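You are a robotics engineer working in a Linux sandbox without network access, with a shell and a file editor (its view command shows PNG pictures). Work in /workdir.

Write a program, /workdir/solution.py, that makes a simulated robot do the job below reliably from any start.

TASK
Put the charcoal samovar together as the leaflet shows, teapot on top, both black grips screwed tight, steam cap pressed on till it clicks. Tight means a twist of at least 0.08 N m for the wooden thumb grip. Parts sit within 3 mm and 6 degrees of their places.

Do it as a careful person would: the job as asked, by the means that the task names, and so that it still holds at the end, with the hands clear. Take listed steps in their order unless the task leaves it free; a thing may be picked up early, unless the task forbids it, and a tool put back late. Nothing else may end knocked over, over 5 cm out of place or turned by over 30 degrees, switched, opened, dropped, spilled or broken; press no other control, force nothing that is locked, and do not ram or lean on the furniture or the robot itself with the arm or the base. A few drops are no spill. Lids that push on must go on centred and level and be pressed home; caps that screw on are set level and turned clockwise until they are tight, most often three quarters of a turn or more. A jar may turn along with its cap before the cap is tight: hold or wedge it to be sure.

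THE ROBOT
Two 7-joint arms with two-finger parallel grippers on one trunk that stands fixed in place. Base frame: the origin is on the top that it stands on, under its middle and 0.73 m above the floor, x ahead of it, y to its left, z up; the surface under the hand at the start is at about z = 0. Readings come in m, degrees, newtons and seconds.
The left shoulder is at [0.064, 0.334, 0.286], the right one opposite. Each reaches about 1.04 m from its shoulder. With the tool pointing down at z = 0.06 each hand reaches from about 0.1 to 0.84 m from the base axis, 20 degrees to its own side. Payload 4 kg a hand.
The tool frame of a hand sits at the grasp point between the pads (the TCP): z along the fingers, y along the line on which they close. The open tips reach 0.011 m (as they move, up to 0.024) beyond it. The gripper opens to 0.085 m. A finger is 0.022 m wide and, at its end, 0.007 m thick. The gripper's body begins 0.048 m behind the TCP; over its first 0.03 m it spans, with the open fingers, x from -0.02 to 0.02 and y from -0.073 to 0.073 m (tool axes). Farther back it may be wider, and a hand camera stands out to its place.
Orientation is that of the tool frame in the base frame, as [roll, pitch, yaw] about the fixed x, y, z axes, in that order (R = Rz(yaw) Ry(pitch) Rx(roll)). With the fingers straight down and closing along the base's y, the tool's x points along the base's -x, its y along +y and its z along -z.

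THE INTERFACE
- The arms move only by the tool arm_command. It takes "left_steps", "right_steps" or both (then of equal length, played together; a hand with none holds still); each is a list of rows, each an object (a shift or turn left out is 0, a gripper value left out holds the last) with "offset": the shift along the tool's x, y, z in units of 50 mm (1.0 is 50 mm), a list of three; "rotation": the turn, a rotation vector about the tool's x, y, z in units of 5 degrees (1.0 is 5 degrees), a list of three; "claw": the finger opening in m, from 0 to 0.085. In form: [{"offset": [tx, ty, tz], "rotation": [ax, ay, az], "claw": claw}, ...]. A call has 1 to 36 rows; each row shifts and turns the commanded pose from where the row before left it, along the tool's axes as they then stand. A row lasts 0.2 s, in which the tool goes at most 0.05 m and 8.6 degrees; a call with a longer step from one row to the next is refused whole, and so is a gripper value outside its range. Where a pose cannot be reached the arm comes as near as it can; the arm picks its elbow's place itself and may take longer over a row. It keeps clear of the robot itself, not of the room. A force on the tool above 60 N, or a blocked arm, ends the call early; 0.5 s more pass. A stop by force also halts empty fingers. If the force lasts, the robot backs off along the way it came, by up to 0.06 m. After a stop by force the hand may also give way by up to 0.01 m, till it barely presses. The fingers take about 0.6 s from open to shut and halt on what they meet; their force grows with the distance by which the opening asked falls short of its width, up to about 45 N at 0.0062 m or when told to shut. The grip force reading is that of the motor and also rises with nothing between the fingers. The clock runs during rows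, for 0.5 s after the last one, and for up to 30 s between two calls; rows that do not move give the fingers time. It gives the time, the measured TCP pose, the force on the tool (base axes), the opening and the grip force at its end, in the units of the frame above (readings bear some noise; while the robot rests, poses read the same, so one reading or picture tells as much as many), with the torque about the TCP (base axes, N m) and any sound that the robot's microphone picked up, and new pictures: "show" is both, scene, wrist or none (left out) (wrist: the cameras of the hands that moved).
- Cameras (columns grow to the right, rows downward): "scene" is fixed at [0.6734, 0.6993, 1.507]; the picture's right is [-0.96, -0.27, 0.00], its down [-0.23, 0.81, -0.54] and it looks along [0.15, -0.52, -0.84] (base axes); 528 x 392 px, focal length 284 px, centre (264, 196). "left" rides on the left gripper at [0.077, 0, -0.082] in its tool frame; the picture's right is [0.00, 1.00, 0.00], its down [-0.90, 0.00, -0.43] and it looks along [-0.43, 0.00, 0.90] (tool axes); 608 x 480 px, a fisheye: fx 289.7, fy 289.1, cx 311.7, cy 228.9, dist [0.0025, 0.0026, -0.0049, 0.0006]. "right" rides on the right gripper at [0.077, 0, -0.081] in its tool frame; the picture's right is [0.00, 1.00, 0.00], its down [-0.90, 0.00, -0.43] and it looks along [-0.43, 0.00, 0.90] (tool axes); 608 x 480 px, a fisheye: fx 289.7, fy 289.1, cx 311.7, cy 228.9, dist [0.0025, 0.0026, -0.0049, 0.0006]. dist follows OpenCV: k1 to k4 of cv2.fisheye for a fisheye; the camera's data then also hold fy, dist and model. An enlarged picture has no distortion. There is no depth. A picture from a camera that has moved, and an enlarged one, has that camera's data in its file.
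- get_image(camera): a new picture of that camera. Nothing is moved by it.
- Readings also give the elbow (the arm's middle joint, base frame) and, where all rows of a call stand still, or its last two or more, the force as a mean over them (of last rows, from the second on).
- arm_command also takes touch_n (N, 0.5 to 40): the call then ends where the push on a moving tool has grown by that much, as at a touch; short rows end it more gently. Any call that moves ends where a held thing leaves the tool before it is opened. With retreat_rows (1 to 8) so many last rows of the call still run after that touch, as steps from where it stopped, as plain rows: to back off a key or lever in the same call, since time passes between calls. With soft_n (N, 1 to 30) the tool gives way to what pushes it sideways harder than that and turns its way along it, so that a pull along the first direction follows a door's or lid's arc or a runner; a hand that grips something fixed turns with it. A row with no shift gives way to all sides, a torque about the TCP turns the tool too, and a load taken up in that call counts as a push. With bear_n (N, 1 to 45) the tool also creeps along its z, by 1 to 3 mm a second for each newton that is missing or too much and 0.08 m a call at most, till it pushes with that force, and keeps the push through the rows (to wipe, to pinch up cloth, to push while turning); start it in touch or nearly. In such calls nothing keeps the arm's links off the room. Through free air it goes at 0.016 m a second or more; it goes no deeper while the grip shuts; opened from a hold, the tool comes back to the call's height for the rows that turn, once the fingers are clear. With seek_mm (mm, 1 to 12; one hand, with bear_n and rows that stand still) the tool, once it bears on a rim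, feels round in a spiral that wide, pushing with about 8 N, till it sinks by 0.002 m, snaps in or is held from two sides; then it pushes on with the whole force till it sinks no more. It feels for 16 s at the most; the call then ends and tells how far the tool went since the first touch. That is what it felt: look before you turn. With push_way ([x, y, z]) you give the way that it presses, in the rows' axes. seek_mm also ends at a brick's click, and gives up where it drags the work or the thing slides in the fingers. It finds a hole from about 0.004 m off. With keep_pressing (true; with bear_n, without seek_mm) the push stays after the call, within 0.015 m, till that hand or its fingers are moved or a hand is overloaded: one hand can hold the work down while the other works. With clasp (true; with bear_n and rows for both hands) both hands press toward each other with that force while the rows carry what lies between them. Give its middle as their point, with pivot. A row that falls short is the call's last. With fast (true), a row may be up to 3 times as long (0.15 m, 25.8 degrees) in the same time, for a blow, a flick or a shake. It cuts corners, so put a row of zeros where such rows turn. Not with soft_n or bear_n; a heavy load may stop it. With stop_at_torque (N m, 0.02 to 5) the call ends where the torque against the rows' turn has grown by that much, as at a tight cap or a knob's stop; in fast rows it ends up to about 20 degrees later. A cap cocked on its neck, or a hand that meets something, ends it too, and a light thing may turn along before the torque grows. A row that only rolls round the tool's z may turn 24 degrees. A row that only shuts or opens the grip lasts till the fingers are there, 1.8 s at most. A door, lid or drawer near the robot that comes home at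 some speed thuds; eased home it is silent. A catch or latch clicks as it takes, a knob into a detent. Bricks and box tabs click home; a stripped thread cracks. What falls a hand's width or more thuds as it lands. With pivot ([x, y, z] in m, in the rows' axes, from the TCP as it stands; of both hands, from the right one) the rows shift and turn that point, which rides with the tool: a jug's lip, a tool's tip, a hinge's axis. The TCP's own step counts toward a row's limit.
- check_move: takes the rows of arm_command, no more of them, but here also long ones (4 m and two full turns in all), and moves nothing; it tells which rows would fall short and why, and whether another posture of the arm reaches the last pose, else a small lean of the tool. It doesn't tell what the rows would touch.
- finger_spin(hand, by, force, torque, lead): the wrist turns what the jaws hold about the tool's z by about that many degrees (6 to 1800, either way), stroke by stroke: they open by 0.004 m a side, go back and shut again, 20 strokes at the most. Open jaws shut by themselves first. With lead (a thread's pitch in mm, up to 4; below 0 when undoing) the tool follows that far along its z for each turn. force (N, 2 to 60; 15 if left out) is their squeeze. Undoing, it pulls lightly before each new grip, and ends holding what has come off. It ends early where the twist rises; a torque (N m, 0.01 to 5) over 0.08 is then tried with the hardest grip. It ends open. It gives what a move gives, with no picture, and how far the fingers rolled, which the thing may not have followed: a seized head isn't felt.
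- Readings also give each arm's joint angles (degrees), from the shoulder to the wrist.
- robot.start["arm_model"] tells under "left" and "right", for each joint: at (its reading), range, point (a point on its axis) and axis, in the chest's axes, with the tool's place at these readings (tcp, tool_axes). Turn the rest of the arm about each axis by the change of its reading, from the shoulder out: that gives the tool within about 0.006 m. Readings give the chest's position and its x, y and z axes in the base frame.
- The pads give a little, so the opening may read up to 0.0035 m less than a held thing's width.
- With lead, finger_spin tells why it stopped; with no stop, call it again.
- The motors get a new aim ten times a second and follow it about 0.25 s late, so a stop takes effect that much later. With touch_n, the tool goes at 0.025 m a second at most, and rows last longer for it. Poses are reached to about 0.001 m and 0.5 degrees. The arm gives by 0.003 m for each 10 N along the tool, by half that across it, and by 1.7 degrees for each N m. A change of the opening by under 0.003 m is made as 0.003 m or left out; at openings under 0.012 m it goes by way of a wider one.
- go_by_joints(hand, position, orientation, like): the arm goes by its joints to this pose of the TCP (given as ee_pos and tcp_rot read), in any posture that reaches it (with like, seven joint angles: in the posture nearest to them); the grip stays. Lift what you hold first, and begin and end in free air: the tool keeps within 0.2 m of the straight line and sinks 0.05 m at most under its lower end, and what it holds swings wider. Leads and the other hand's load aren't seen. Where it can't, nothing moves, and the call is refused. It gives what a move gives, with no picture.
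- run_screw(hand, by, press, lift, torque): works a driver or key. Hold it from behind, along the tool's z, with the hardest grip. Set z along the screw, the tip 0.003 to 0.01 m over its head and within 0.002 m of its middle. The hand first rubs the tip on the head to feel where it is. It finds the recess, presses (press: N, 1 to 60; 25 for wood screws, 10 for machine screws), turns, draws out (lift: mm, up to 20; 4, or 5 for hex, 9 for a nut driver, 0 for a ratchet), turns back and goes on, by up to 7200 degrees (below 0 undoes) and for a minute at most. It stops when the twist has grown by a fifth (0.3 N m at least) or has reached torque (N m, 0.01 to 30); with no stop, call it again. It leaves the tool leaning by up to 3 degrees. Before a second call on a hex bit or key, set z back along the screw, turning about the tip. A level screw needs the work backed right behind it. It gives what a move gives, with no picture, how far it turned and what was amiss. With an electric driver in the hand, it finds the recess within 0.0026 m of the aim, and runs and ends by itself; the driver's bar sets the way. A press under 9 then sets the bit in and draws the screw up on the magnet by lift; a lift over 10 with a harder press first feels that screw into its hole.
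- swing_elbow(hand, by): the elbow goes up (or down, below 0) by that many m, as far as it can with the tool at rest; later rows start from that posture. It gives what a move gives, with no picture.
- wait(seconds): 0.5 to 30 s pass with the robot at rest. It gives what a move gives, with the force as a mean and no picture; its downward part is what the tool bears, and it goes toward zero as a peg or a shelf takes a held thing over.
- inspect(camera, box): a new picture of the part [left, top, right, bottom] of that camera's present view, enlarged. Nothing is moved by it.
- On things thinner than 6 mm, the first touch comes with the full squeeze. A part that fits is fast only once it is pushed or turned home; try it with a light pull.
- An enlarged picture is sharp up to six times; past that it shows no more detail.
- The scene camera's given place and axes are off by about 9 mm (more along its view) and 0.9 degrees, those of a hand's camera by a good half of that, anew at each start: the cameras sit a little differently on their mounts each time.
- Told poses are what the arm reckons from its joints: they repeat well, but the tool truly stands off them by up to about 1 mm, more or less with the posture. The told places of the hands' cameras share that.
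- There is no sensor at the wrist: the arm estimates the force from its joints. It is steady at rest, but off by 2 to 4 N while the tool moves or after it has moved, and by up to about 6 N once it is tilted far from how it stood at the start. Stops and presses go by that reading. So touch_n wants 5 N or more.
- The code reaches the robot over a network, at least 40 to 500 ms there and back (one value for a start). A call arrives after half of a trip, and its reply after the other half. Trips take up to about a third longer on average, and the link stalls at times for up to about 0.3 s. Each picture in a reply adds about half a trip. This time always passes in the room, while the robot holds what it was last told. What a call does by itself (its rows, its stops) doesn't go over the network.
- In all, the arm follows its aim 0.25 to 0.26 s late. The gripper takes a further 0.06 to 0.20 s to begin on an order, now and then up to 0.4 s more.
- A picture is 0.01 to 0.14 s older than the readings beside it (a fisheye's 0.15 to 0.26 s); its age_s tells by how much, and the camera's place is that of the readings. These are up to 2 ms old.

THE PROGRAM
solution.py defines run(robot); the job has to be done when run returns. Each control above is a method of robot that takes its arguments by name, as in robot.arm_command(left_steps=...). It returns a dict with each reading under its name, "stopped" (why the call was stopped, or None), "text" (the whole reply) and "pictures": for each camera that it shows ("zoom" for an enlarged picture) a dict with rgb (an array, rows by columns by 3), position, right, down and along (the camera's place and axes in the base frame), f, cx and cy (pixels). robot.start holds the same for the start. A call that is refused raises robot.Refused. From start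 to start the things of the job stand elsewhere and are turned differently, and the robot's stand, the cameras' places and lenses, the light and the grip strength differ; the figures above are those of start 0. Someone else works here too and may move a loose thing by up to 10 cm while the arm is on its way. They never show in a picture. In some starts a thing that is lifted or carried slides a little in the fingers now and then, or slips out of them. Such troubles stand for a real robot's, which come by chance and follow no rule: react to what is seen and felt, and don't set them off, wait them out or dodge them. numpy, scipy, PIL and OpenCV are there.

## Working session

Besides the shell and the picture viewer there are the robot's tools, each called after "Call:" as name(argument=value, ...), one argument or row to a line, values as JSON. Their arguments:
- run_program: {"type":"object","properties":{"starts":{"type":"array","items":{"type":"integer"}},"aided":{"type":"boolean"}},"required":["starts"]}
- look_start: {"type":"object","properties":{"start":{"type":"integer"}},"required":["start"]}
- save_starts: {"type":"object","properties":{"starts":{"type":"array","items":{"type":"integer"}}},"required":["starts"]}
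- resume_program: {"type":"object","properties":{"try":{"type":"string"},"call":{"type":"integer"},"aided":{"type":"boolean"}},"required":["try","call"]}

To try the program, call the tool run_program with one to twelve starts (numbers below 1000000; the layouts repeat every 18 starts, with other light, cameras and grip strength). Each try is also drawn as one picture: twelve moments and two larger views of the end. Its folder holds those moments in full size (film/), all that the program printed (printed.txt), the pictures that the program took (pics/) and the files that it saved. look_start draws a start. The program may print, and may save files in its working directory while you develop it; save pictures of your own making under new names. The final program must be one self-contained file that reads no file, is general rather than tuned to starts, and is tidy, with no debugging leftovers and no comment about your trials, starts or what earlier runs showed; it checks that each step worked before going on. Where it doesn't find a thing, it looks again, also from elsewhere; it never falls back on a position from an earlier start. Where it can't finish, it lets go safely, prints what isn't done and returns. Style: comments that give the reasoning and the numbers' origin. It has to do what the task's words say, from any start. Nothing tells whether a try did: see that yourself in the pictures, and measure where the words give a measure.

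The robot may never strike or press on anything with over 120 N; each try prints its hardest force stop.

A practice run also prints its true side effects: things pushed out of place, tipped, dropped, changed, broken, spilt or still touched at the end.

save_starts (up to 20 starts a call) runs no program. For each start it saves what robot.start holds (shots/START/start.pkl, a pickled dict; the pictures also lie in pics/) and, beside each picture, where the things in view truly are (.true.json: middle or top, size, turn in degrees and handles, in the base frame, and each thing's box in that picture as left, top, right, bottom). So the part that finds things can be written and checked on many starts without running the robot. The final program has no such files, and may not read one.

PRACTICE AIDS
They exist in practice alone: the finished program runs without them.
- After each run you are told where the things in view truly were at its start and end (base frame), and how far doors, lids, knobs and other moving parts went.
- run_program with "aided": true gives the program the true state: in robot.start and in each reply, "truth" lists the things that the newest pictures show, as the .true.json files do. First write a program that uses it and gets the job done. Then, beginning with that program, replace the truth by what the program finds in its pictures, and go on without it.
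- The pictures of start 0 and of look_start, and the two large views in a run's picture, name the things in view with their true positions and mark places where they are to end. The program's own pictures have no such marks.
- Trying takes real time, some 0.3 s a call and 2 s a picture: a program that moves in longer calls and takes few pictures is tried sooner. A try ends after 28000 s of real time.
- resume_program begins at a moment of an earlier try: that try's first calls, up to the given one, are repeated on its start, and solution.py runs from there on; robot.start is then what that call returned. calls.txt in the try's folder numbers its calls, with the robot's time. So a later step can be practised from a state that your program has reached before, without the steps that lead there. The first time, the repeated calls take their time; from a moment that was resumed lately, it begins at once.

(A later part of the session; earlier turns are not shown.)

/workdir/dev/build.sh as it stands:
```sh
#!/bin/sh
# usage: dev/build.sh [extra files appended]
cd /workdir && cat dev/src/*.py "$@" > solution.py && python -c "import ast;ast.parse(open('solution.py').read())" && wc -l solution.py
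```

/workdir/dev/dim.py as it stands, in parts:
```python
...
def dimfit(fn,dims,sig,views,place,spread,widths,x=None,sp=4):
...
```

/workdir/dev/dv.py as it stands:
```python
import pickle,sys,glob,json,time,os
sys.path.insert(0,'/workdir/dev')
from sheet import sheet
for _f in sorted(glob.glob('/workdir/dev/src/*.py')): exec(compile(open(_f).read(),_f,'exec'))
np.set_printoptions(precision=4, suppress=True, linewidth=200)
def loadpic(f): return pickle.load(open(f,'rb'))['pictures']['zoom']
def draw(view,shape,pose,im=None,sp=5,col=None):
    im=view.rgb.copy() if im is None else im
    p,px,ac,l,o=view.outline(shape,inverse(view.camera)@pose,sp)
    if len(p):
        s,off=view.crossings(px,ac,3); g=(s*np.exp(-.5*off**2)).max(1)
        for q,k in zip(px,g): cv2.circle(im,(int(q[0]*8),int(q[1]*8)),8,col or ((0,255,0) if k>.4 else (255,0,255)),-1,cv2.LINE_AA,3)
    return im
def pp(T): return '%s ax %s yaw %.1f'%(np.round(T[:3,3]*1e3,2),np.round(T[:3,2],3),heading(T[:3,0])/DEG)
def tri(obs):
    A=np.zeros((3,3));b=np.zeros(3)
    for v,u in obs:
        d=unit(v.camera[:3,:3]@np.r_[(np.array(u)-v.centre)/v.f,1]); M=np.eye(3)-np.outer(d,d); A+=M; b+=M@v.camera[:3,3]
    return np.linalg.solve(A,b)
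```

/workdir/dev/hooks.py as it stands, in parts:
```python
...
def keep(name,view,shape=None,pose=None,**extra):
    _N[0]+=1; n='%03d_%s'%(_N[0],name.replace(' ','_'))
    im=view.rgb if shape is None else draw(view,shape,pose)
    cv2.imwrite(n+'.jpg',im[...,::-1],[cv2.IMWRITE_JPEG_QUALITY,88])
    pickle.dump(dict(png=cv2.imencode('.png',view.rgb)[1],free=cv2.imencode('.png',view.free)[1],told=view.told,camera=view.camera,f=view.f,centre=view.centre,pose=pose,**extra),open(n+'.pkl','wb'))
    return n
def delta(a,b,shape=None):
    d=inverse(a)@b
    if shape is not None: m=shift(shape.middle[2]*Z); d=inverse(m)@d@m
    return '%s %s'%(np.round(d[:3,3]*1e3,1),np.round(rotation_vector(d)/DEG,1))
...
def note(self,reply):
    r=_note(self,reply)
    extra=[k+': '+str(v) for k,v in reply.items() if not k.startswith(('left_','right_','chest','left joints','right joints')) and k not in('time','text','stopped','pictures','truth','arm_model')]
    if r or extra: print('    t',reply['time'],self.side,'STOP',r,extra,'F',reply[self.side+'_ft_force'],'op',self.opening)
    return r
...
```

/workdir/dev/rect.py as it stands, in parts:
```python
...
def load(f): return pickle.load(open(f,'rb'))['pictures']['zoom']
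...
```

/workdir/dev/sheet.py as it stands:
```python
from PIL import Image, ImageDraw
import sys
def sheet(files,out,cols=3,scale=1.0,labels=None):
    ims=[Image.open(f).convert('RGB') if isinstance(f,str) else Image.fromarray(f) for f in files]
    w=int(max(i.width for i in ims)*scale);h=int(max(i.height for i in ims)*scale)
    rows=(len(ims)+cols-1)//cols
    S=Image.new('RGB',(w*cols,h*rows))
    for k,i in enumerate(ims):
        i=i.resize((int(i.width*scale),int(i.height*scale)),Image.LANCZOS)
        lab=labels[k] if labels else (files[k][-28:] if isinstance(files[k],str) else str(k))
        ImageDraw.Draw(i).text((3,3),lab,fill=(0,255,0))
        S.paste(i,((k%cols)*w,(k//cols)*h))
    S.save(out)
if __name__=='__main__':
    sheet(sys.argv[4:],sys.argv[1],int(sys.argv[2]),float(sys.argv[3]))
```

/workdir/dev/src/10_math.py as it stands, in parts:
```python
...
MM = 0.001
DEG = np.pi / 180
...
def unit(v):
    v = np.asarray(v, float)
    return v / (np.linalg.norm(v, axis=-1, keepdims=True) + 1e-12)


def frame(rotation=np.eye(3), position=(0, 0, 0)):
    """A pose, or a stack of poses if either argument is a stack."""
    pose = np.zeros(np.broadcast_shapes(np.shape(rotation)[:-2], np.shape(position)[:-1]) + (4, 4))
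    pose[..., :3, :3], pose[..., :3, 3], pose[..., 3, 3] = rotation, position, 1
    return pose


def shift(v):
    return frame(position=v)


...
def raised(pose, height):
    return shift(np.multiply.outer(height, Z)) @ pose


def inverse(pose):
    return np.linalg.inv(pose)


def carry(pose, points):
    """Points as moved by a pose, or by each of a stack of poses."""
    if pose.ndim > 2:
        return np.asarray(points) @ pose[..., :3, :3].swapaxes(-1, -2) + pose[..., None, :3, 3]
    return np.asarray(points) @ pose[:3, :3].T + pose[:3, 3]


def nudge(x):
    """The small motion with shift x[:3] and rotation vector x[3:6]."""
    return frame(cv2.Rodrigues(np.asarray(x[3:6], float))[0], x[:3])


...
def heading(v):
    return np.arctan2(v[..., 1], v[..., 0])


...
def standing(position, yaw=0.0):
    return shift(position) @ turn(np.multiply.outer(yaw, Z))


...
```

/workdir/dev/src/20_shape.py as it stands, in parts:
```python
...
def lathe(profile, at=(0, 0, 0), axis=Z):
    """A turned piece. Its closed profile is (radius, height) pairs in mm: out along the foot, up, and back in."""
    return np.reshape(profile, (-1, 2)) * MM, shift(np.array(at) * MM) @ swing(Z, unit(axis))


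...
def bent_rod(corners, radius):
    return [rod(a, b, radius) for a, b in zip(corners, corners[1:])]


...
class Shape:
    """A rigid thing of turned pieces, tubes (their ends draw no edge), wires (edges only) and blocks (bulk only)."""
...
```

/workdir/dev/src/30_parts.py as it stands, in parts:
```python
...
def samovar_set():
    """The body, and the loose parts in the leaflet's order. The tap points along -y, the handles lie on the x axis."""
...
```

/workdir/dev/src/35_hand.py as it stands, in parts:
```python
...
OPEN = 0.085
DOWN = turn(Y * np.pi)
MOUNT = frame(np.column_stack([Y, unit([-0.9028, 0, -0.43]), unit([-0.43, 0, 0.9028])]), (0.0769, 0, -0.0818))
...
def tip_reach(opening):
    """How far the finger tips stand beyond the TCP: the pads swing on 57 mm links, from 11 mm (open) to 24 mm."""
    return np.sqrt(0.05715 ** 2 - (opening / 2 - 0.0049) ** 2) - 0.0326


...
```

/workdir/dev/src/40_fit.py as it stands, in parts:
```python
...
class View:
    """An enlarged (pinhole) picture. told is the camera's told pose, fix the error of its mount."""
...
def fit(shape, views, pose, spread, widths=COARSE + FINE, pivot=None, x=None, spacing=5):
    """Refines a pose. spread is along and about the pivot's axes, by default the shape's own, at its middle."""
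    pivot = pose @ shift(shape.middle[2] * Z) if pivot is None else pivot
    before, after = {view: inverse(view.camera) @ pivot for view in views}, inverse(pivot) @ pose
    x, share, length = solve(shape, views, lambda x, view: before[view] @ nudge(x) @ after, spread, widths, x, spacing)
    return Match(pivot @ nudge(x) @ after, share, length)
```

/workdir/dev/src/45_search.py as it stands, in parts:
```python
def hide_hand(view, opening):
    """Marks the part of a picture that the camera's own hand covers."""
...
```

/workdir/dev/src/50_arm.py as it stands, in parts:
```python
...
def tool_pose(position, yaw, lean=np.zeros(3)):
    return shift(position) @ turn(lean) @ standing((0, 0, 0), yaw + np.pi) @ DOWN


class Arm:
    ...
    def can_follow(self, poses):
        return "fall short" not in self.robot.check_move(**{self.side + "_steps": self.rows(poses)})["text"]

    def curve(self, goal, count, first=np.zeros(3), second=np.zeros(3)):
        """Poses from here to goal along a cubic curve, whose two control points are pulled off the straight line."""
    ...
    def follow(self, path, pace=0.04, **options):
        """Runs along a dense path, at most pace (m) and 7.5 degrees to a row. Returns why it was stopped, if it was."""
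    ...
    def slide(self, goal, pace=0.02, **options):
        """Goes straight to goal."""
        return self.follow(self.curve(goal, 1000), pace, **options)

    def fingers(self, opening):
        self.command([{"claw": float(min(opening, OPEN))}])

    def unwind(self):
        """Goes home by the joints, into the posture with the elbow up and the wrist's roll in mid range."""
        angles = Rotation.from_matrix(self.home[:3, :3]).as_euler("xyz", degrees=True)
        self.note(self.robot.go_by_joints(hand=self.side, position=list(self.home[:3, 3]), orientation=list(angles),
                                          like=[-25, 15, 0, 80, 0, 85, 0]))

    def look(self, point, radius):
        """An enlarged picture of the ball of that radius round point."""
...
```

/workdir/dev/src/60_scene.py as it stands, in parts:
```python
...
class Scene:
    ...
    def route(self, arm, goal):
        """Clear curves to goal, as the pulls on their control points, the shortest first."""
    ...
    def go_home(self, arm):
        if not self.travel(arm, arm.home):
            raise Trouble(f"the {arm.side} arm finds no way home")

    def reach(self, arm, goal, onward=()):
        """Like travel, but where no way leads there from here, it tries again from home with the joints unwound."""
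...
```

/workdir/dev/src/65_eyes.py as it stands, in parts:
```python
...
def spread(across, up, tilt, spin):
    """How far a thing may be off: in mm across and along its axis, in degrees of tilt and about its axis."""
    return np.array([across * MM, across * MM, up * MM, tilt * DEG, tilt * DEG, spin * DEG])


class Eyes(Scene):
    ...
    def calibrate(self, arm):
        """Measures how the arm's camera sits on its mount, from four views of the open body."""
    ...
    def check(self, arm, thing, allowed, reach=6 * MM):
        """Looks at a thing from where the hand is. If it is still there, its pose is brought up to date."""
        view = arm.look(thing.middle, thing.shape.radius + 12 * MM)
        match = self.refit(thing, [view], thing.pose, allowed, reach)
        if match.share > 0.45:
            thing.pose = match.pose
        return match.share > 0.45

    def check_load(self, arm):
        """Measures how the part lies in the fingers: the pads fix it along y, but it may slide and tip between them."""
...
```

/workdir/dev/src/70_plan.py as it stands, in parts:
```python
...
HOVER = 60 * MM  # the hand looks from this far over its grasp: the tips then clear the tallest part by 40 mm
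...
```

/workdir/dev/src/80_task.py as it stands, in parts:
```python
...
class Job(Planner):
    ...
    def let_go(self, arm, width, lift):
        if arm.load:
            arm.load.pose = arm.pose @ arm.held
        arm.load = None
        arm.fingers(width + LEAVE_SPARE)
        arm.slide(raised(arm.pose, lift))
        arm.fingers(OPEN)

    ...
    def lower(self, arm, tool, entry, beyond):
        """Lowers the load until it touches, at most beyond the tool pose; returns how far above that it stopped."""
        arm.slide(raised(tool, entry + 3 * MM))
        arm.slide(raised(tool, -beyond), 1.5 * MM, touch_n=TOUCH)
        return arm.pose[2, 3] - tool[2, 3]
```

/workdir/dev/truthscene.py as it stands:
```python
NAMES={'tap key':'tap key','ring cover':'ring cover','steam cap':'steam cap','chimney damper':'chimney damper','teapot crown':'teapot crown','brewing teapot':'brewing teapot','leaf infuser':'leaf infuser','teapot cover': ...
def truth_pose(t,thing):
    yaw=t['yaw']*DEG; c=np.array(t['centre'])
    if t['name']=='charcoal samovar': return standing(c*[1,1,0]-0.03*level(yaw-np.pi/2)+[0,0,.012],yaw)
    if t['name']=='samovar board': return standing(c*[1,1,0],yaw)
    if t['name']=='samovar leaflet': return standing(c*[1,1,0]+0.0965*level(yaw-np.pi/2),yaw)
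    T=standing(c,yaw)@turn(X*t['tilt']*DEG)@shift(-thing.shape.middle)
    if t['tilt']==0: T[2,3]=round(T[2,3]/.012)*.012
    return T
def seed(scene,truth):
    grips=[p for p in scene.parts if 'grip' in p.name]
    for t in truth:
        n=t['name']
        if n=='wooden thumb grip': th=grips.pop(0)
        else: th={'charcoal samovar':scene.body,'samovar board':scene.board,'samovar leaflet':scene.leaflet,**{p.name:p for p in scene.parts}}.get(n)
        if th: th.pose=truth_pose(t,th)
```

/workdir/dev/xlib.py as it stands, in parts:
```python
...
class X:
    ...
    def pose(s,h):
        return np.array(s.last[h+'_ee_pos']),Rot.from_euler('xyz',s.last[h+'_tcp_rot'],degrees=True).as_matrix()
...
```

```bash
cd /workdir
cat > dev/e5.py <<'E'
def cam_pose(eye,target):
    "tool pose whose camera is at eye, looking at target with the tool's y level, camera above fingers"
    z=unit(np.subtract(target,eye)); x=unit(np.cross(Z,z)); y=np.cross(z,x)
    return frame(np.column_stack([x,y,z]),eye)@inverse(MOUNT)
def run(robot):
    J=Job(robot); seed(J,robot.start['truth']); L,R=J.arms
    for arm in J.arms:
        arm.follow(arm.curve(shift(arm.home[:3,3]*(1,.8,1))@frame(arm.pose[:3,:3]),500)); arm.unwind()
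    for arm in J.arms: J.calibrate(arm)
    pot=[p for p in J.parts if p.name=='brewing teapot'][0]
    J.go_home(R)
    def hov(T):
        print('reach',J.reach(L,raised(T,HOVER),[T]))
    def gr(x,ztip,w,spin): return pot.pose@shift(np.array([x*MM,0,ztip*MM+tip_reach(w*MM)]))@standing((0,0,0),spin*DEG)@DOWN
    hov(gr(0,61.5,51,0)); J.check(L,pot,spread(3,.3,.3,3)); J.check(L,pot,spread(3,.3,.3,3))
    P=pot.pose[:3,3]; d=unit((R.shoulder+[.1,0,0]-P)*[1,1,0])
    T=tool_pose(P+0.2*d+0.13*Z,heading(d),-np.cross(Z,-d)*45*DEG)
    print('R ok',R.can_follow(R.curve(T,21,0.2*Z,0.2*Z)[1:]), T)
    for pulls in itertools.islice(J.route(R,T),1): R.follow(R.curve(T,1500,*pulls))
    for name,x,ztip,w,spin in (('neck',0,61.5,51,0),('neck62',0,62.5,51,0),('neck60',0,60.5,51,-60),('handle',-59,22,9,0)):
        T=gr(x,ztip,w,spin)
        L.fingers(OPEN); L.slide(raised(T,HOVER)); J.check(L,pot,spread(3,.3,.3,3),20*MM)
        T=gr(x,ztip,w,spin)
        L.fingers(w*MM+12*MM); L.slide(raised(T,18*MM)); L.slide(T,4*MM,touch_n=10)
        L.fingers(0); print(name,'opening',L.opening,L.reply['left_ft_force'],L.reply['left_gripper_force'],delta(T,L.pose))
        keep(name+'_closed',R.look(pot.middle+0.02*Z,0.07),pot.shape,pot.pose)
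        if abs(L.opening-w*MM)<4*MM:
            L.load,L.held=pot,inverse(L.pose)@pot.pose
            L.slide(raised(L.pose,0.06),15*MM); L.note(robot.wait(seconds=1)); print('lifted',L.opening,L.reply['left_ft_force'],L.reply['left_ft_torque'])
            try: J.check_load(L)
            except Trouble as e: print(e)
            if name in('neck','handle'):
                L.slide(raised(T,0.24),40*MM); print('high',L.opening); J.check_load(L)
                p=L.pose@L.held; keep(name+'_high',R.look(carry(p,pot.shape.middle),0.08),pot.shape,p)
            L.slide(raised(T,6*MM)); L.slide(raised(T,-4*MM),1.5*MM,touch_n=7); print('down',(L.pose[2,3]-T[2,3])*1e3)
        J.let_go(L,w*MM,HOVER)
    J.check(L,pot,spread(3,.3,.3,3),20*MM)
E
dev/build.sh dev/truthscene.py dev/hooks.py dev/e5.py; python - <<'E'
import re
s=open('/workdir/dev/hooks.py').read()
s=s.replace("if k not in('time'","if k not in('time'").replace("not k.startswith(('left_','right_','chest','left joints','right joints'))","not k.startswith(('left_','right_','chest','left joints','right joints','stopped in'))")
s=s.replace("'STOP',r,extra","'STOP',(r or '')[:90],extra")
open('/workdir/dev/hooks.py','w').write(s)
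E
dev/build.sh dev/truthscene.py dev/hooks.py dev/e5.py
```

```text
1159 solution.py
1159 solution.py
```

Call:
run_program(
  starts=[11],
  aided=true,
)

```text
start 11: the program ran to its end; ended at 161 s after 90 calls; force stops 0; side effects: none; picture: runs/012_start11/film.png
truly, at the start (base frame, m): charcoal samovar middle [0.476, -0.045, 0.112], turned 131.0 degrees; tap key middle [0.701, -0.183, 0.042], turned 73.0 degrees; ring cover middle [0.572, -0.247, 0.025], turned 134.0 degrees; chimney damper middle [0.766, -0.361, 0.025], turned -1.0 degrees; teapot crown middle [0.28, 0.23, 0.035], turned 126.0 degrees; brewing teapot middle [0.203, 0.161, 0.045], turned 132.0 degrees; leaf infuser middle [0.263, 0.006, 0.031], turned -32.0 degrees; teapot cover middle [0.22, 0.34, 0.027], turned 53.0 degrees; wooden thumb grip middle [0.793, -0.184, 0.025], turned 92.0 degrees; wooden thumb grip middle [0.649, -0.159, 0.025], turned 165.0 degrees; steam cap middle [0.6, -0.423, 0.021], turned 168.0 degrees; samovar leaflet middle [0.403, -0.541, 0.133], turned 127.0 degrees; samovar board middle [0.449, -0.04, 0.018], turned 134.0 degrees
truly, at the end (base frame, m): charcoal samovar middle [0.476, -0.045, 0.112], turned 131.0 degrees; tap key middle [0.701, -0.183, 0.042], turned 73.0 degrees; ring cover middle [0.572, -0.247, 0.025], turned 134.0 degrees; chimney damper middle [0.766, -0.361, 0.025], turned -1.0 degrees; teapot crown middle [0.28, 0.23, 0.035], turned 126.0 degrees; brewing teapot middle [0.205, 0.155, 0.045], turned 132.0 degrees; leaf infuser middle [0.263, 0.006, 0.031], turned -32.0 degrees; teapot cover middle [0.22, 0.34, 0.027], turned 53.0 degrees; wooden thumb grip middle [0.793, -0.184, 0.025], turned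 92.0 degrees; wooden thumb grip middle [0.649, -0.159, 0.025], turned 165.0 degrees; steam cap middle [0.6, -0.423, 0.021], turned 168.0 degrees; samovar board middle [0.449, -0.04, 0.018], turned 134.0 degrees; samovar leaflet middle [0.403, -0.541, 0.133], turned 127.0 degrees
  001_samovar_body share 0.79 len 2363 d [ 9.3  3.7 -7.8] [ 0.3 -0.4 -0.3]
  002_samovar_body share 0.79 len 2391 d [-1.4 10.4 -8. ] [ 0.5  0.3 -0.2]
  003_samovar_body share 0.80 len 2689 d [-4.4  8.8 -7. ] [ 0.2  0.5 -0.3]
  004_samovar_body share 0.80 len 2688 d [-6.8 -3.2 -7.5] [-0.4  0.3 -0.2]
  005_samovar_body share 0.80 len 2580 d [2.4 4.2 0.3] [ 0.2  0.1 -0.1]
  006_samovar_body share 0.79 len 2705 d [-5.9  2.8 -0.2] [-0.   0.4 -0.1]
  007_samovar_body share 0.77 len 2672 d [-6.4  0.8  0.5] [-0.2  0.3 -0.2]
  008_samovar_body share 0.77 len 2542 d [-2.4 -6.2  0.1] [-0.3 -0.1 -0.2]
reach True
  009_brewing_teapot share 0.71 len 1988 d [1.5 0.5 0.7] [ 0.3 -1.1 -0.2]
  010_brewing_teapot share 0.72 len 2007 d [0.1 0.  0.2] [ 0.  -0.1 -0. ]
R ok False [[-0.05 -1.    0.05  0.19]
 [-0.71  0.08  0.71 -0.04]
 [-0.71  0.   -0.71  0.14]
 [ 0.    0.    0.    1.  ]]
  011_brewing_teapot share 0.72 len 2009 d [ 0.2 -0.  -0. ] [-0.  -0.2  0. ]
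neck opening 0.0 [-0.6, -1.5, 1.1] 21.0 [ 0.3 -0.1 -0.4] [-0.1 -0.1  0. ]
  013_brewing_teapot share 0.73 len 2041 d [ 0.7 -1.2  0.2] [-0.2  0.   0.1]
neck62 opening 0.0 [-0.6, -1.5, 1.5] 21.6 [-0.5 -0.7 -0.1] [-0.   0.2 -0.3]
  015_brewing_teapot share 0.66 len 1858 d [-4.3  0.5  0.2] [-1.1  0.6  0.2]
neck60 opening 0.0 [-0.6, 0.4, 1.7] 22.1 [-0.2  0.1 -0.2] [ 0.2 -0.  -0.1]
  017_brewing_teapot share 0.60 len 1529 d [-1.   2.7 -1.4] [ 1.  -1.2  0.2]
handle opening 0.0099 [0.2, -0.3, 1.7] 27.1 [ 0.1 -0.  -0.2] [ 0.   0.1 -0. ]
lifted 0.0099 [-0.6, -0.3, -2.2] [-0.03, -0.35, -0.06]
  019_held_brewing_teapot share 0.54 len 10 d [-0.   0.1 -0.1] [ 0.1 -0.1 -0.5]
high 0.0099
  020_held_brewing_teapot share 0.37 len 14 d [ 1.  -0.8  0.7] [-0.4  0.6  3. ]
    t 155.6 left STOP stopped in row 9 (left hand): the force on the tool changed by as much as was asked; the c [] F [-1.7, -1.4, -0.8] op 0.0099
down 0.11539779435613268
  022_brewing_teapot share 0.61 len 1542 d [1.1 4.2 0.2] [-0.  -0.4  2.3]
```

```bash
cd /workdir/runs/012_start11; python ../../dev/sheet.py ../../viz/a.png 4 0.6 012*.jpg 014*.jpg 016*.jpg 018*.jpg 019*.jpg 020*.jpg 021*.jpg 022*.jpg
```

```text
(no output)
```

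View /workdir/viz/a.png

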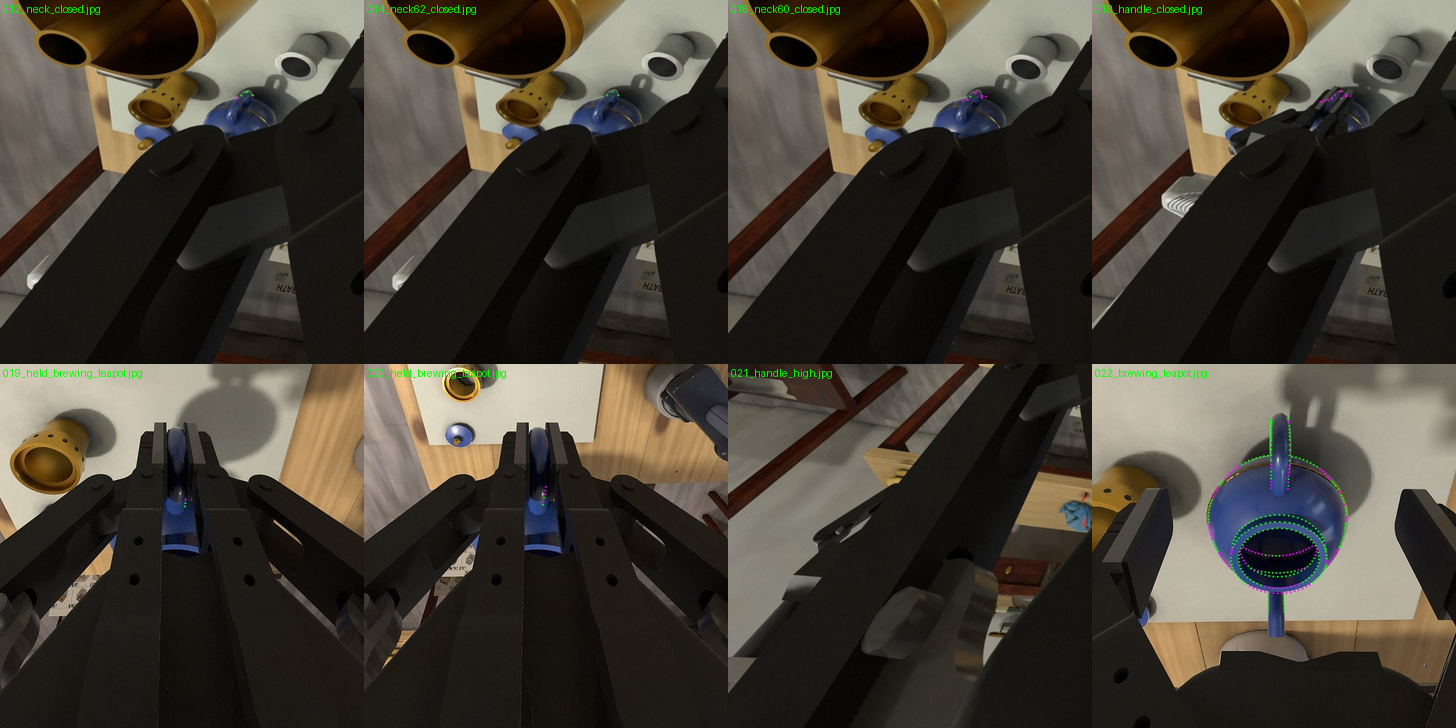

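```bash
cd /workdir; cat dev/dim.py; cat dev/models0.py; cat dev/t2.py | head -70
```

```text
exec(open('/workdir/dev/dv.py').read())
from scipy.spatial import cKDTree
def dimfit(fn,dims,sig,views,place,spread,widths,x=None,sp=4):
    keys=[k for k in dims if sig.get(k,1)>0]; d=dict(dims); d0=dict(dims)
    spread=np.array(spread,float); x=np.zeros(len(spread)) if x is None else np.array(x); loose=np.flatnonzero(spread)
    S=np.r_[spread[loose],[sig.get(k,1) for k in keys]]
    for w in widths:
        sh=fn(**d); shs=[fn(**{**d,k:d[k]+0.002}) for k in keys]
        N=np.diag(S**-2.); g=-np.r_[x[loose],[d[k]-d0[k] for k in keys]]/S**2; rep=[]
        for v in views:
            T=place(x,v); p,px,ac,l,o=v.outline(sh,T,sp)
            if not len(p): continue
            s,off=v.crossings(px,ac,int(2.5*w+1)); near=s*np.exp(-.5*(off/w)**2)
            if w<2: near=near*(near==near.max(1,keepdims=True))
            W=near.sum(1); m=(near*off).sum(1)/(W+1e-9); W=l*W/(W+.3)/max(1,w/2)**2
            J=[((v.pixels(carry(place(x+1e-5*np.eye(len(x))[i],v),p))-px)*ac).sum(1)/1e-5 for i in loose]
            for s2 in shs:
                p2,px2,*_=v.outline(s2,T,sp); dd,i=cKDTree(p2).query(p); J.append(((px2[i]-px)*ac).sum(1)/0.002*(dd<2e-5))
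            J=np.array(J).T; N+=J.T@(J*W[:,None]); g+=J.T@(W*m); rep.append('%.2f/%.2f'%(W.sum()/l.sum(),np.sqrt(W@m**2/W.sum())))
        dx=np.linalg.solve(N,g); x[loose]+=dx[:len(loose)]
        for k,e in zip(keys,dx[len(loose):]): d[k]+=e
    sd=np.sqrt(np.diag(np.linalg.inv(N)))[len(loose):]
    print(' '.join(rep)); print(', '.join('%s=%.2f(%.2f)'%(k,d[k],s) for k,s in zip(keys,sd)))
    return x,d
def mask_fingers(v):
    pass
def chain(pts,r): return [rod((a[0],0,a[1]),(b[0],0,b[1]),r) for a,b in zip(pts,pts[1:])]
def ring(R,a,b,at): return lathe([R-a,0,R-a/2,-b,R+a/2,-b,R+a,0,R+a/2,b,R-a/2,b],at,Y)
M={}
M['key']=(lambda p,c,z1,rc,z2,rn,z3,R,a,b,cx,cz,tz: Shape([lathe([0,0,p-c,0,p,c,p,z1,rc,z1,rc,z2,rn,z2,rn,z3,0,z3])]+[ring(R,a,b,q) for q in((-cx,0,cz),(cx,0,cz),(0,0,tz))]),
   dict(p=5.5,c=1.4,z1=21,rc=9,z2=25,rn=4,z3=33,R=7,a=2.4,b=2.1,cx=7.6,cz=37,tz=49.6),30,{'tz':0.3})
M['cap']=(lambda r,z1,rt,h,rb,rc: Shape([lathe([rc,0,r,0,r,z1,rt,h,0,h,0,12,rb,12,rb,1])]),dict(r=8,z1=14,rt=4.9,h=17,rb=4.5,rc=5.5),8.5,{'r':0})
M['grip']=(lambda r0,rn,zn,r,z1,z2,rt,zt,rb: Shape([lathe([rb,0,r0,0,rn,zn,r,z1,r,z2,rt,zt,0,26,0,10,rb,10])]),dict(r0=8,rn=6.3,zn=7,r=11.4,z1=13,z2=22,rt=7.8,zt=25.4,rb=2.6),13,{})
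M['damper']=(lambda p,c,z1,r,z2,k,z3,kt,h: Shape([lathe([0,0,p-c,0,p,c,p,z1,r,z1,r,z2,k,z2,k,z3,kt,h,0,h])]),dict(p=15.2,c=1.2,z1=8,r=18.5,z2=11,k=7,z3=23,kt=4.8,h=25),12.5,{'r':0})
M['lid']=(lambda p,c,z1,r,z2,z3,k,z4,kt,h: Shape([lathe([0,0,p-c,0,p,c,p,z1,r,z1,r,z2,k,z3,k,z4,kt,h,0,h])]),dict(p=17.5,c=1.2,z1=6,r=25.5,z2=9,z3=14,k=6.5,z4=26,kt=3.8,h=29),14.5,{'r':0})
M['inf']=(lambda p,c,z1,r,h,ri: Shape([lathe([0,0,p-c,0,p,c,p,z1,r,z1,r,h,ri,h,ri,3,0,3])]),dict(p=20.6,c=2,z1=35,r=25.5,h=37,ri=18),18.5,{'r':0})
M['crown']=(lambda p,z1,r,z2,h,ri,z3,z4,rb,c: Shape([lathe([rb+c,0,p,0,p,z1,r,z2,r,h,ri,h,ri,z3,rb,z4,rb,c])]),dict(p=23.5,z1=20,r=29,z2=34,h=46,ri=25.5,z3=41,z4=37,rb=19.8,c=1.2),23,{'r':0})
M['cover']=(lambda sk,z1,r,z2,z3,rc,h,ri,sx,sr,sz,vy,vr,vz,si: Shape([lathe([ri,z1,si,z1,si,0,sk,0,sk,z1,r,z1,r,z2,60,z3-1.5,rc,z3,rc,h,ri,h])]+[lathe([0,9,sr,9,sr,sz,0,sz],(s*sx,0,0)) for s in(-1,1)]+[lathe([0,9,vr,9,vr,vz-1,vr-1,vz,0,vz],(0,-vy,0))]),
   dict(sk=67.3,z1=4,r=74,z2=7,z3=12,rc=24.5,h=26,ri=19.7,sx=54,sr=2.3,sz=18.5,vy=54,vr=4.6,vz=19.5,si=64),13,{'r':0})
M['pot']=(lambda rn,ri,h,zn,r1,r2,r3,rb,zb,r4,r5,rf: Shape([lathe([0,0,rf,0,rf,4,r5,12,r4,22,rb-.8,zb-1,rb,zb,rb-.8,zb+1,r3,43,r2,52,r1,57,rn,zn,rn,h,ri,h,ri,58,38,40,38,25,0,5])],chain([(-34,52),(-52,55),(-63,52),(-68,42),(-67,32),(-61,26),(-52,24),(-41,24)],4.5)+chain([(41,27),(55,33),(62,52),(70,61)],5.3)),
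   dict(rn=25.5,ri=21.3,h=66,zn=60,r1=30,r2=35,r3=40,rb=43,zb=32,r4=40,r5=33,rf=24),33,{'rn':0,'rf':0,'r5':0})
exec(open('dev/dim.py').read()); exec(open('dev/models0.py').read())
x8,_,_=pickle.load(open('viz/cal8b.pkl','rb')); F8={'r':nudge(x8[6:12]),'l':nudge(x8[12:18])}
def V8(n): v=View(loadpic('runs/008_start29/'+n+'.pkl'),F8[n[0]]); hide_hand(v,.085); return v
def V7(n): return View(loadpic('runs/007_start11/'+n+'.pkl'))
def V5(n): return View(loadpic('runs/005_start0/'+n+'.pkl'))
Q=np.array([.42,0,.33]); up=lambda p,y=0: standing(p,y*DEG)
def held(sg,tl,y=0): return shift(Q)@turn(X*sg*tl*DEG)@turn(Z*y*DEG)
B=lambda x,y,n,yaw=0: up([x,y,.012+M[n][2]*MM],yaw)
D={'key':[(V8('r_key_1'),B(.701,-.183,'key',73)),(V5('z_key_0'),B(.663,-.082,'key',-48)),(V7('s0_key'),held(1,0,90)),(V7('s1_key'),held(1,55,90))],
 'cap':[(V5('z_cap_0'),B(.67,-.2,'cap')),(V7('s0_cap'),held(1,0)),(V7('s1_cap'),held(1,55))],
 'grip':[(V5('z_grip_0'),B(.7,-.109,'grip')),(V7('s0_grip'),held(1,0)),(V7('s1_grip'),held(1,55))],
 'damper':[(V5('z_damper_0'),B(.732,-.212,'damper')),(V7('s1_damper'),held(1,55))],
 'lid':[(V8('l_lid_0'),B(.22,.34,'lid')),(V8('l_lid_1'),B(.22,.34,'lid')),(V5('z_lid_0'),B(.367,.19,'lid')),(V7('z_lid_0'),B(.22,.34,'lid'))],
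 'inf':[(V8('l_inf_0'),B(.263,.006,'inf')),(V8('l_inf_1'),B(.263,.006,'inf')),(V7('s0_inf'),held(-1,0)),(V7('s1_inf'),held(-1,55))],
 'crown':[(V8('l_crown_0'),B(.28,.23,'crown')),(V8('l_crown_1'),B(.28,.23,'crown')),(V7('s0_crown'),held(-1,0)),(V7('s1_crown'),held(-1,55))],
 'cover':[(V8('r_cover_%d'%i),B(.572,-.247,'cover',134)) for i in range(3)]+[(V7('s0_cover'),held(1,0,194)),(V7('s1_cover'),held(1,55,194))],
 'pot':[(V8('l_pot_%d'%i),B(.203,.161,'pot',132)) for i in range(4)]}
ims=[]
for n in sys.argv[1:]:
    fn,d,zc,sig=M[n]; sh=fn(**d); P=[]; V=[]
    for v,T in D[n]:
        T=T@shift([0,0,-zc*MM]); c=search(sh,v,[T],.012,.0005 if zc<15 and n!='cover' else .0008,1)[0]
        yaw=.05 if n in('key','cover','pot') else 0
        T,s,l=fit(sh,[v],c,[.004]*3+[.03,.03,yaw],(5,4,4,3,3,2,2,1.5,1.5)); v.i=len(V); P.append(T); V.append(v)
    place=lambda x,v: inverse(v.camera)@P[v.i]@nudge(x[6*v.i:6*v.i+6])
    print(n); x,d=dimfit(fn,d,{k:.7 for k in d}|sig,V,place,([.002]*3+[.02,.02,yaw])*len(V),(4,3,3,2,2,2,1.5,1.5,1,1,1))
    for v in V:
        T=P[v.i]@nudge(x[6*v.i:6*v.i+6]); ims.append(draw(v,fn(**d),T,sp=7))
        if not np.allclose(v.camera,v.told): print('   ',pp(T))
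sheet(ims,'viz/a.png',5,.62)
```

```bash
cd /workdir; export OMP_NUM_THREADS=1; cat >> dev/dv.py <<'E'
def loadview(f):
    d=pickle.load(open(f,'rb')); T=d['told']
    v=View(dict(rgb=cv2.imdecode(d['png'],1),right=T[:3,0],down=T[:3,1],along=T[:3,2],position=T[:3,3],f=d['f'],cx=d['centre'][0]+.5,cy=d['centre'][1]+.5))
    v.camera=d['camera']; v.free=cv2.imdecode(d['free'],0); v.d=d; v.name=os.path.basename(f)[:-4]
    return v
def LV(run,n): return loadview(glob.glob('/workdir/runs/%03d_*/%03d_*.pkl'%(run,n))[0])
E
cat > dev/t5.py <<'E'
exec(open('dev/dim.py').read())
x8,_,_=pickle.load(open('viz/cal8b.pkl','rb')); F8={'r':nudge(x8[6:12]),'l':nudge(x8[12:18])}
def V8(n): v=View(loadpic('runs/008_start29/'+n+'.pkl'),F8[n[0]]); hide_hand(v,.085); return v
V=[LV(12,n) for n in(9,13,15,17,22)]+[LV(11,34)]+[V8('l_pot_%d'%i) for i in range(4)]
P=[]
old=samovar_set()[1][7].shape
for i,v in enumerate(V):
    T=v.d['pose'] if hasattr(v,'d') else standing([.2045,.1595,.012],132*DEG)
    T=standing([*T[:2,3],.012],heading(T[:3,0])); v.i=i
    P.append(fit(old,[v],T,spread(3,0,0,3)).pose)
def fn(rn,ri,h,zn,r1,r2,r3,rb,zb,r4,r5,rf,hr,ax,az,bx,bz,cx,cz,dx,dz,ex,ez,fx,fz,gz,sr,s0,s1x,s1z,s2x,s2z,s3x,s3z,zi):
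    hd=[(-35,0,az),(-bx,0,bz),(-cx,0,cz),(-dx,0,dz),(-ex,0,ez),(-fx,0,fz),(-39,0,gz)]
    sp=[(41,0,s0),(s1x,0,s1z),(s2x,0,s2z),(s3x,0,s3z)]
    return Shape([lathe([0,0,rf,0,rf,4,r5,12,r4,22,rb,zb,r3,43,r2,52,r1,57,rn,zn,rn,h,ri,h,ri,zi,38,40,38,25,0,5])],bent_rod(hd,hr)+bent_rod(sp,sr))
d=dict(rn=25.5,ri=21.4,h=66,zn=60.5,r1=29.7,r2=35,r3=40,rb=42.6,zb=34.5,r4=40,r5=33,rf=24,hr=4.7,ax=35,az=52,bx=53,bz=55,cx=63,cz=52,dx=68,dz=42,ex=67,ez=32,fx=61,fz=26,gz=23,sr=5.3,s0=27,s1x=55,s1z=34,s2x=62,s2z=52,s3x=70,s3z=62,zi=58)
place=lambda x,v: inverse(v.camera)@P[v.i]@nudge(x[6*v.i:6*v.i+6])
x,d=dimfit(fn,d,{k:1.5 for k in d}|{'rf':0,'ax':0,'h':.3},V,place,([.002,.002,.0002,0,0,.05])*len(V),(6,6,5,4,4,3,3,2,2,2,1.5,1.5,1,1))
ims=[]
for v in V:
    T=P[v.i]@nudge(x[6*v.i:6*v.i+6]); ims.append(draw(v,fn(**d),T,sp=7)); print(pp(T))
sheet(ims,'viz/a.png',4,.75)
E
python dev/t5.py
```

```text
0.67/0.60 0.67/0.56 0.65/0.55 0.65/0.58 0.64/0.61 0.68/0.54 0.54/0.60 0.64/0.60 0.60/0.76 0.63/0.57
rn=26.23(0.02), ri=22.06(0.02), h=63.00(0.05), zn=57.91(0.06), r1=28.28(0.46), r2=34.84(0.04), r3=39.54(0.04), rb=43.55(0.03), zb=31.97(0.12), r4=41.39(0.06), r5=32.58(0.31), hr=4.61(0.01), az=48.82(0.14), bx=55.52(0.38), bz=53.72(0.14), cx=63.79(0.27), cz=51.67(0.24), dx=68.92(0.16), dz=44.11(0.35), ex=68.38(0.17), ez=32.04(0.38), fx=62.07(0.31), fz=24.15(0.20), gz=20.37(0.19), sr=5.13(0.02), s0=25.25(0.21), s1x=56.47(0.14), s1z=33.10(0.23), s2x=62.92(0.17), s2z=53.12(0.30), s3x=70.93(1.07), s3z=61.06(1.06), zi=55.95(0.06)
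[201.37 162.05  11.82] ax [0. 0. 1.] yaw 131.8
[201.62 163.51  12.04] ax [0. 0. 1.] yaw 131.9
[205.22 160.28  12.  ] ax [0. 0. 1.] yaw 132.0
[202.68 157.55  12.06] ax [0. 0. 1.] yaw 132.3
[203.38 156.17  11.96] ax [0. 0. 1.] yaw 132.1
[218.77  -3.37  11.95] ax [0. 0. 1.] yaw 82.6
[201.22 159.35  12.75] ax [0. 0. 1.] yaw 131.7
[203.54 161.31  12.31] ax [0. 0. 1.] yaw 131.3
[202.59 161.39  11.67] ax [0. 0. 1.] yaw 131.5
[203.89 159.93  12.14] ax [0. 0. 1.] yaw 131.3
```

View /workdir/viz/a.png

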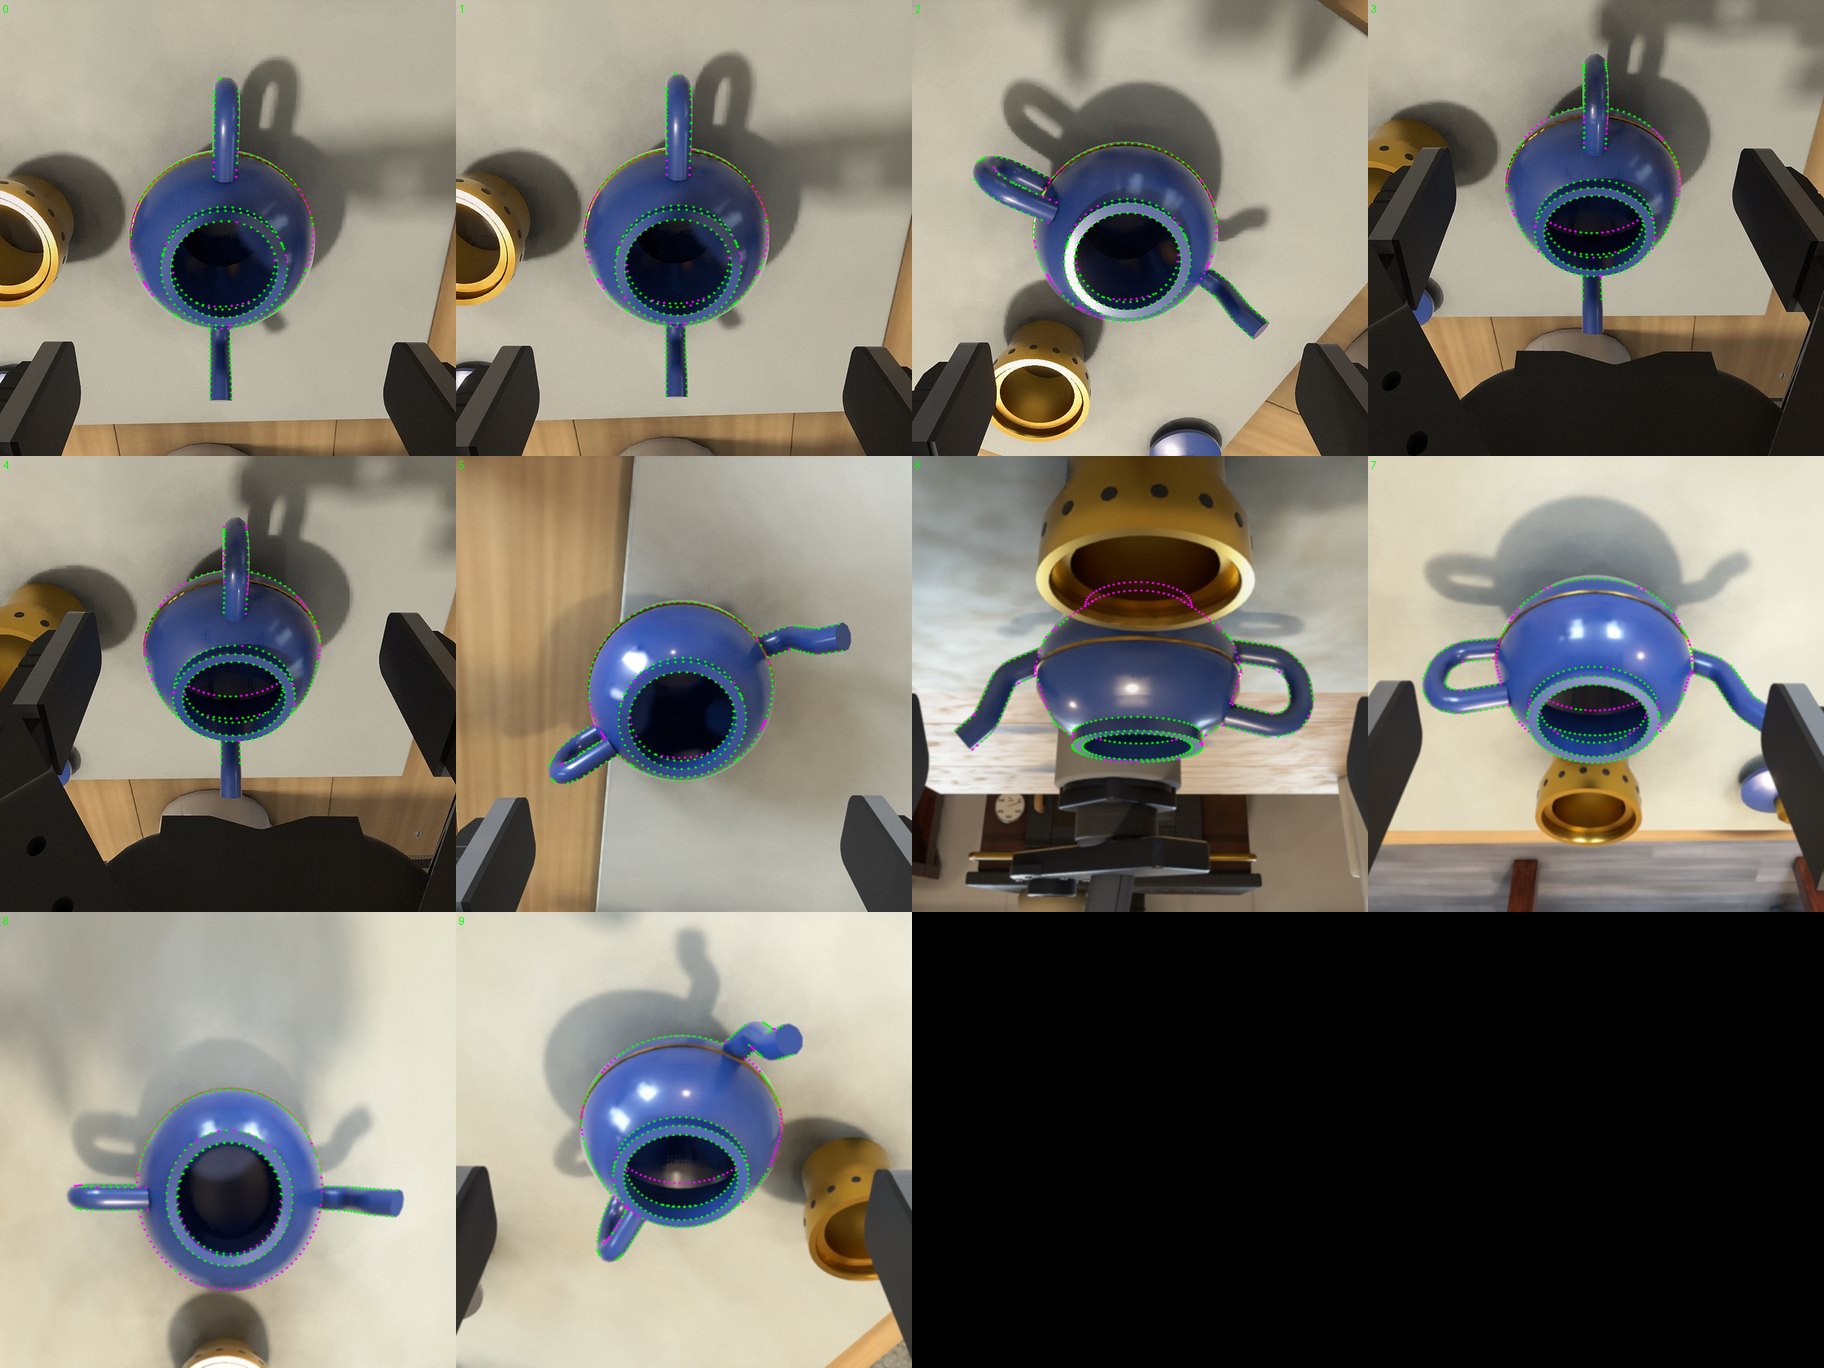

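```bash
cd /workdir; export OMP_NUM_THREADS=1; cat > dev/t5.py <<'E'
exec(open('dev/dim.py').read())
x8,_,_=pickle.load(open('viz/cal8b.pkl','rb')); F8={'r':nudge(x8[6:12]),'l':nudge(x8[12:18])}
def V8(n): v=View(loadpic('runs/008_start29/'+n+'.pkl'),F8[n[0]]); hide_hand(v,.085); return v
V=[LV(12,n) for n in(9,13,15,17,22)]+[LV(11,34)]+[V8('l_pot_%d'%i) for i in range(4)]
P=[standing([x*MM,y*MM,.012],w*DEG) for x,y,w in((201.4,162,131.8),(201.6,163.5,131.9),(205.2,160.3,132),(202.7,157.5,132.3),(203.4,156.2,132.1),(218.8,-3.4,82.6),(203,161,131.5))]
for i,v in enumerate(V): v.i=min(i,6)
def fn(rn,ri,h,zn,r1,r2,r3,rb,zb,r4,r5,rf,hr,ax,az,bx,bz,cx,cz,dx,dz,ex,ez,fx,fz,gz,sr,s0,s1x,s1z,s2x,s2z,s3x,s3z,zi,r6):
    hd=[(-35,0,az),(-bx,0,bz),(-cx,0,cz),(-dx,0,dz),(-ex,0,ez),(-fx,0,fz),(-39,0,gz)]
    sp=[(41,0,s0),(s1x,0,s1z),(s2x,0,s2z),(s3x,0,s3z)]
    return Shape([lathe([0,0,rf,0,rf,4,r5,10,r4,20,rb,zb,r3,40,r2,48,r1,53,rn,zn,rn,h,ri,h,ri,zi,38,36,38,25,0,5])],bent_rod(hd,hr)+bent_rod(sp,sr))
d=dict(rn=26,ri=22,h=62.5,zn=57,r1=31,r2=36.5,r3=40.5,rb=43,zb=30,r4=41,r5=33,rf=24,hr=4.6,ax=35,az=48.5,bx=55.5,bz=53.5,cx=63.8,cz=51.5,dx=69,dz=44,ex=68.4,ez=32,fx=62,fz=24,gz=20,sr=5.1,s0=25,s1x=56.5,s1z=33,s2x=63,s2z=53,s3x=71,s3z=61,zi=55.5,r6=0)
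place=lambda x,v: inverse(v.camera)@P[v.i]@nudge(x[6*v.i:6*v.i+6])
x,d=dimfit(fn,d,{k:1.5 for k in d}|{'rf':0,'ax':0,'r6':0},V,place,([.002,.002,.0001,0,0,.05])*7,(8,6,6,5,4,4,3,3,2,2,2,1.5,1.5,1,1))
ims=[]
for v in V:
    T=P[v.i]@nudge(x[6*v.i:6*v.i+6]); ims.append(draw(v,fn(**d),T,sp=7)); print(pp(T))
sheet([ims[k] for k in(2,4,6,7,8,9)],'viz/a.png',3,.8)
E
python dev/t5.py
```

```text
0.67/0.56 0.67/0.53 0.65/0.51 0.65/0.56 0.65/0.58 0.68/0.47 0.53/0.62 0.64/0.68 0.48/1.08 0.56/0.91
rn=26.05(0.01), ri=21.91(0.01), h=63.84(0.05), zn=58.78(0.06), r1=34.32(0.08), r2=37.49(0.04), r3=40.78(0.12), rb=43.42(0.02), zb=33.96(0.10), r4=39.25(0.05), r5=29.28(0.57), hr=4.58(0.01), az=49.70(0.13), bx=55.36(0.37), bz=54.50(0.11), cx=63.49(0.26), cz=52.32(0.22), dx=68.44(0.13), dz=45.17(0.32), ex=68.07(0.14), ez=33.22(0.37), fx=61.99(0.29), fz=25.13(0.15), gz=21.42(0.16), sr=5.09(0.02), s0=26.55(0.19), s1x=56.00(0.14), s1z=34.17(0.20), s2x=62.43(0.16), s2z=54.12(0.29), s3x=70.14(1.06), s3z=61.85(1.07), zi=56.90(0.08)
[201.72 161.72  12.  ] ax [0. 0. 1.] yaw 131.8
[201.94 163.18  12.1 ] ax [0. 0. 1.] yaw 131.9
[205.11 159.86  12.06] ax [0. 0. 1.] yaw 132.1
[203.34 156.91  12.08] ax [0. 0. 1.] yaw 132.3
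[204.06 155.49  12.01] ax [0. 0. 1.] yaw 132.1
[218.4   -3.13  12.  ] ax [0. 0. 1.] yaw 82.7
[202.76 160.64  12.42] ax [0. 0. 1.] yaw 131.4
[202.76 160.64  12.42] ax [0. 0. 1.] yaw 131.4
[202.76 160.64  12.42] ax [0. 0. 1.] yaw 131.4
[202.76 160.64  12.42] ax [0. 0. 1.] yaw 131.4
```

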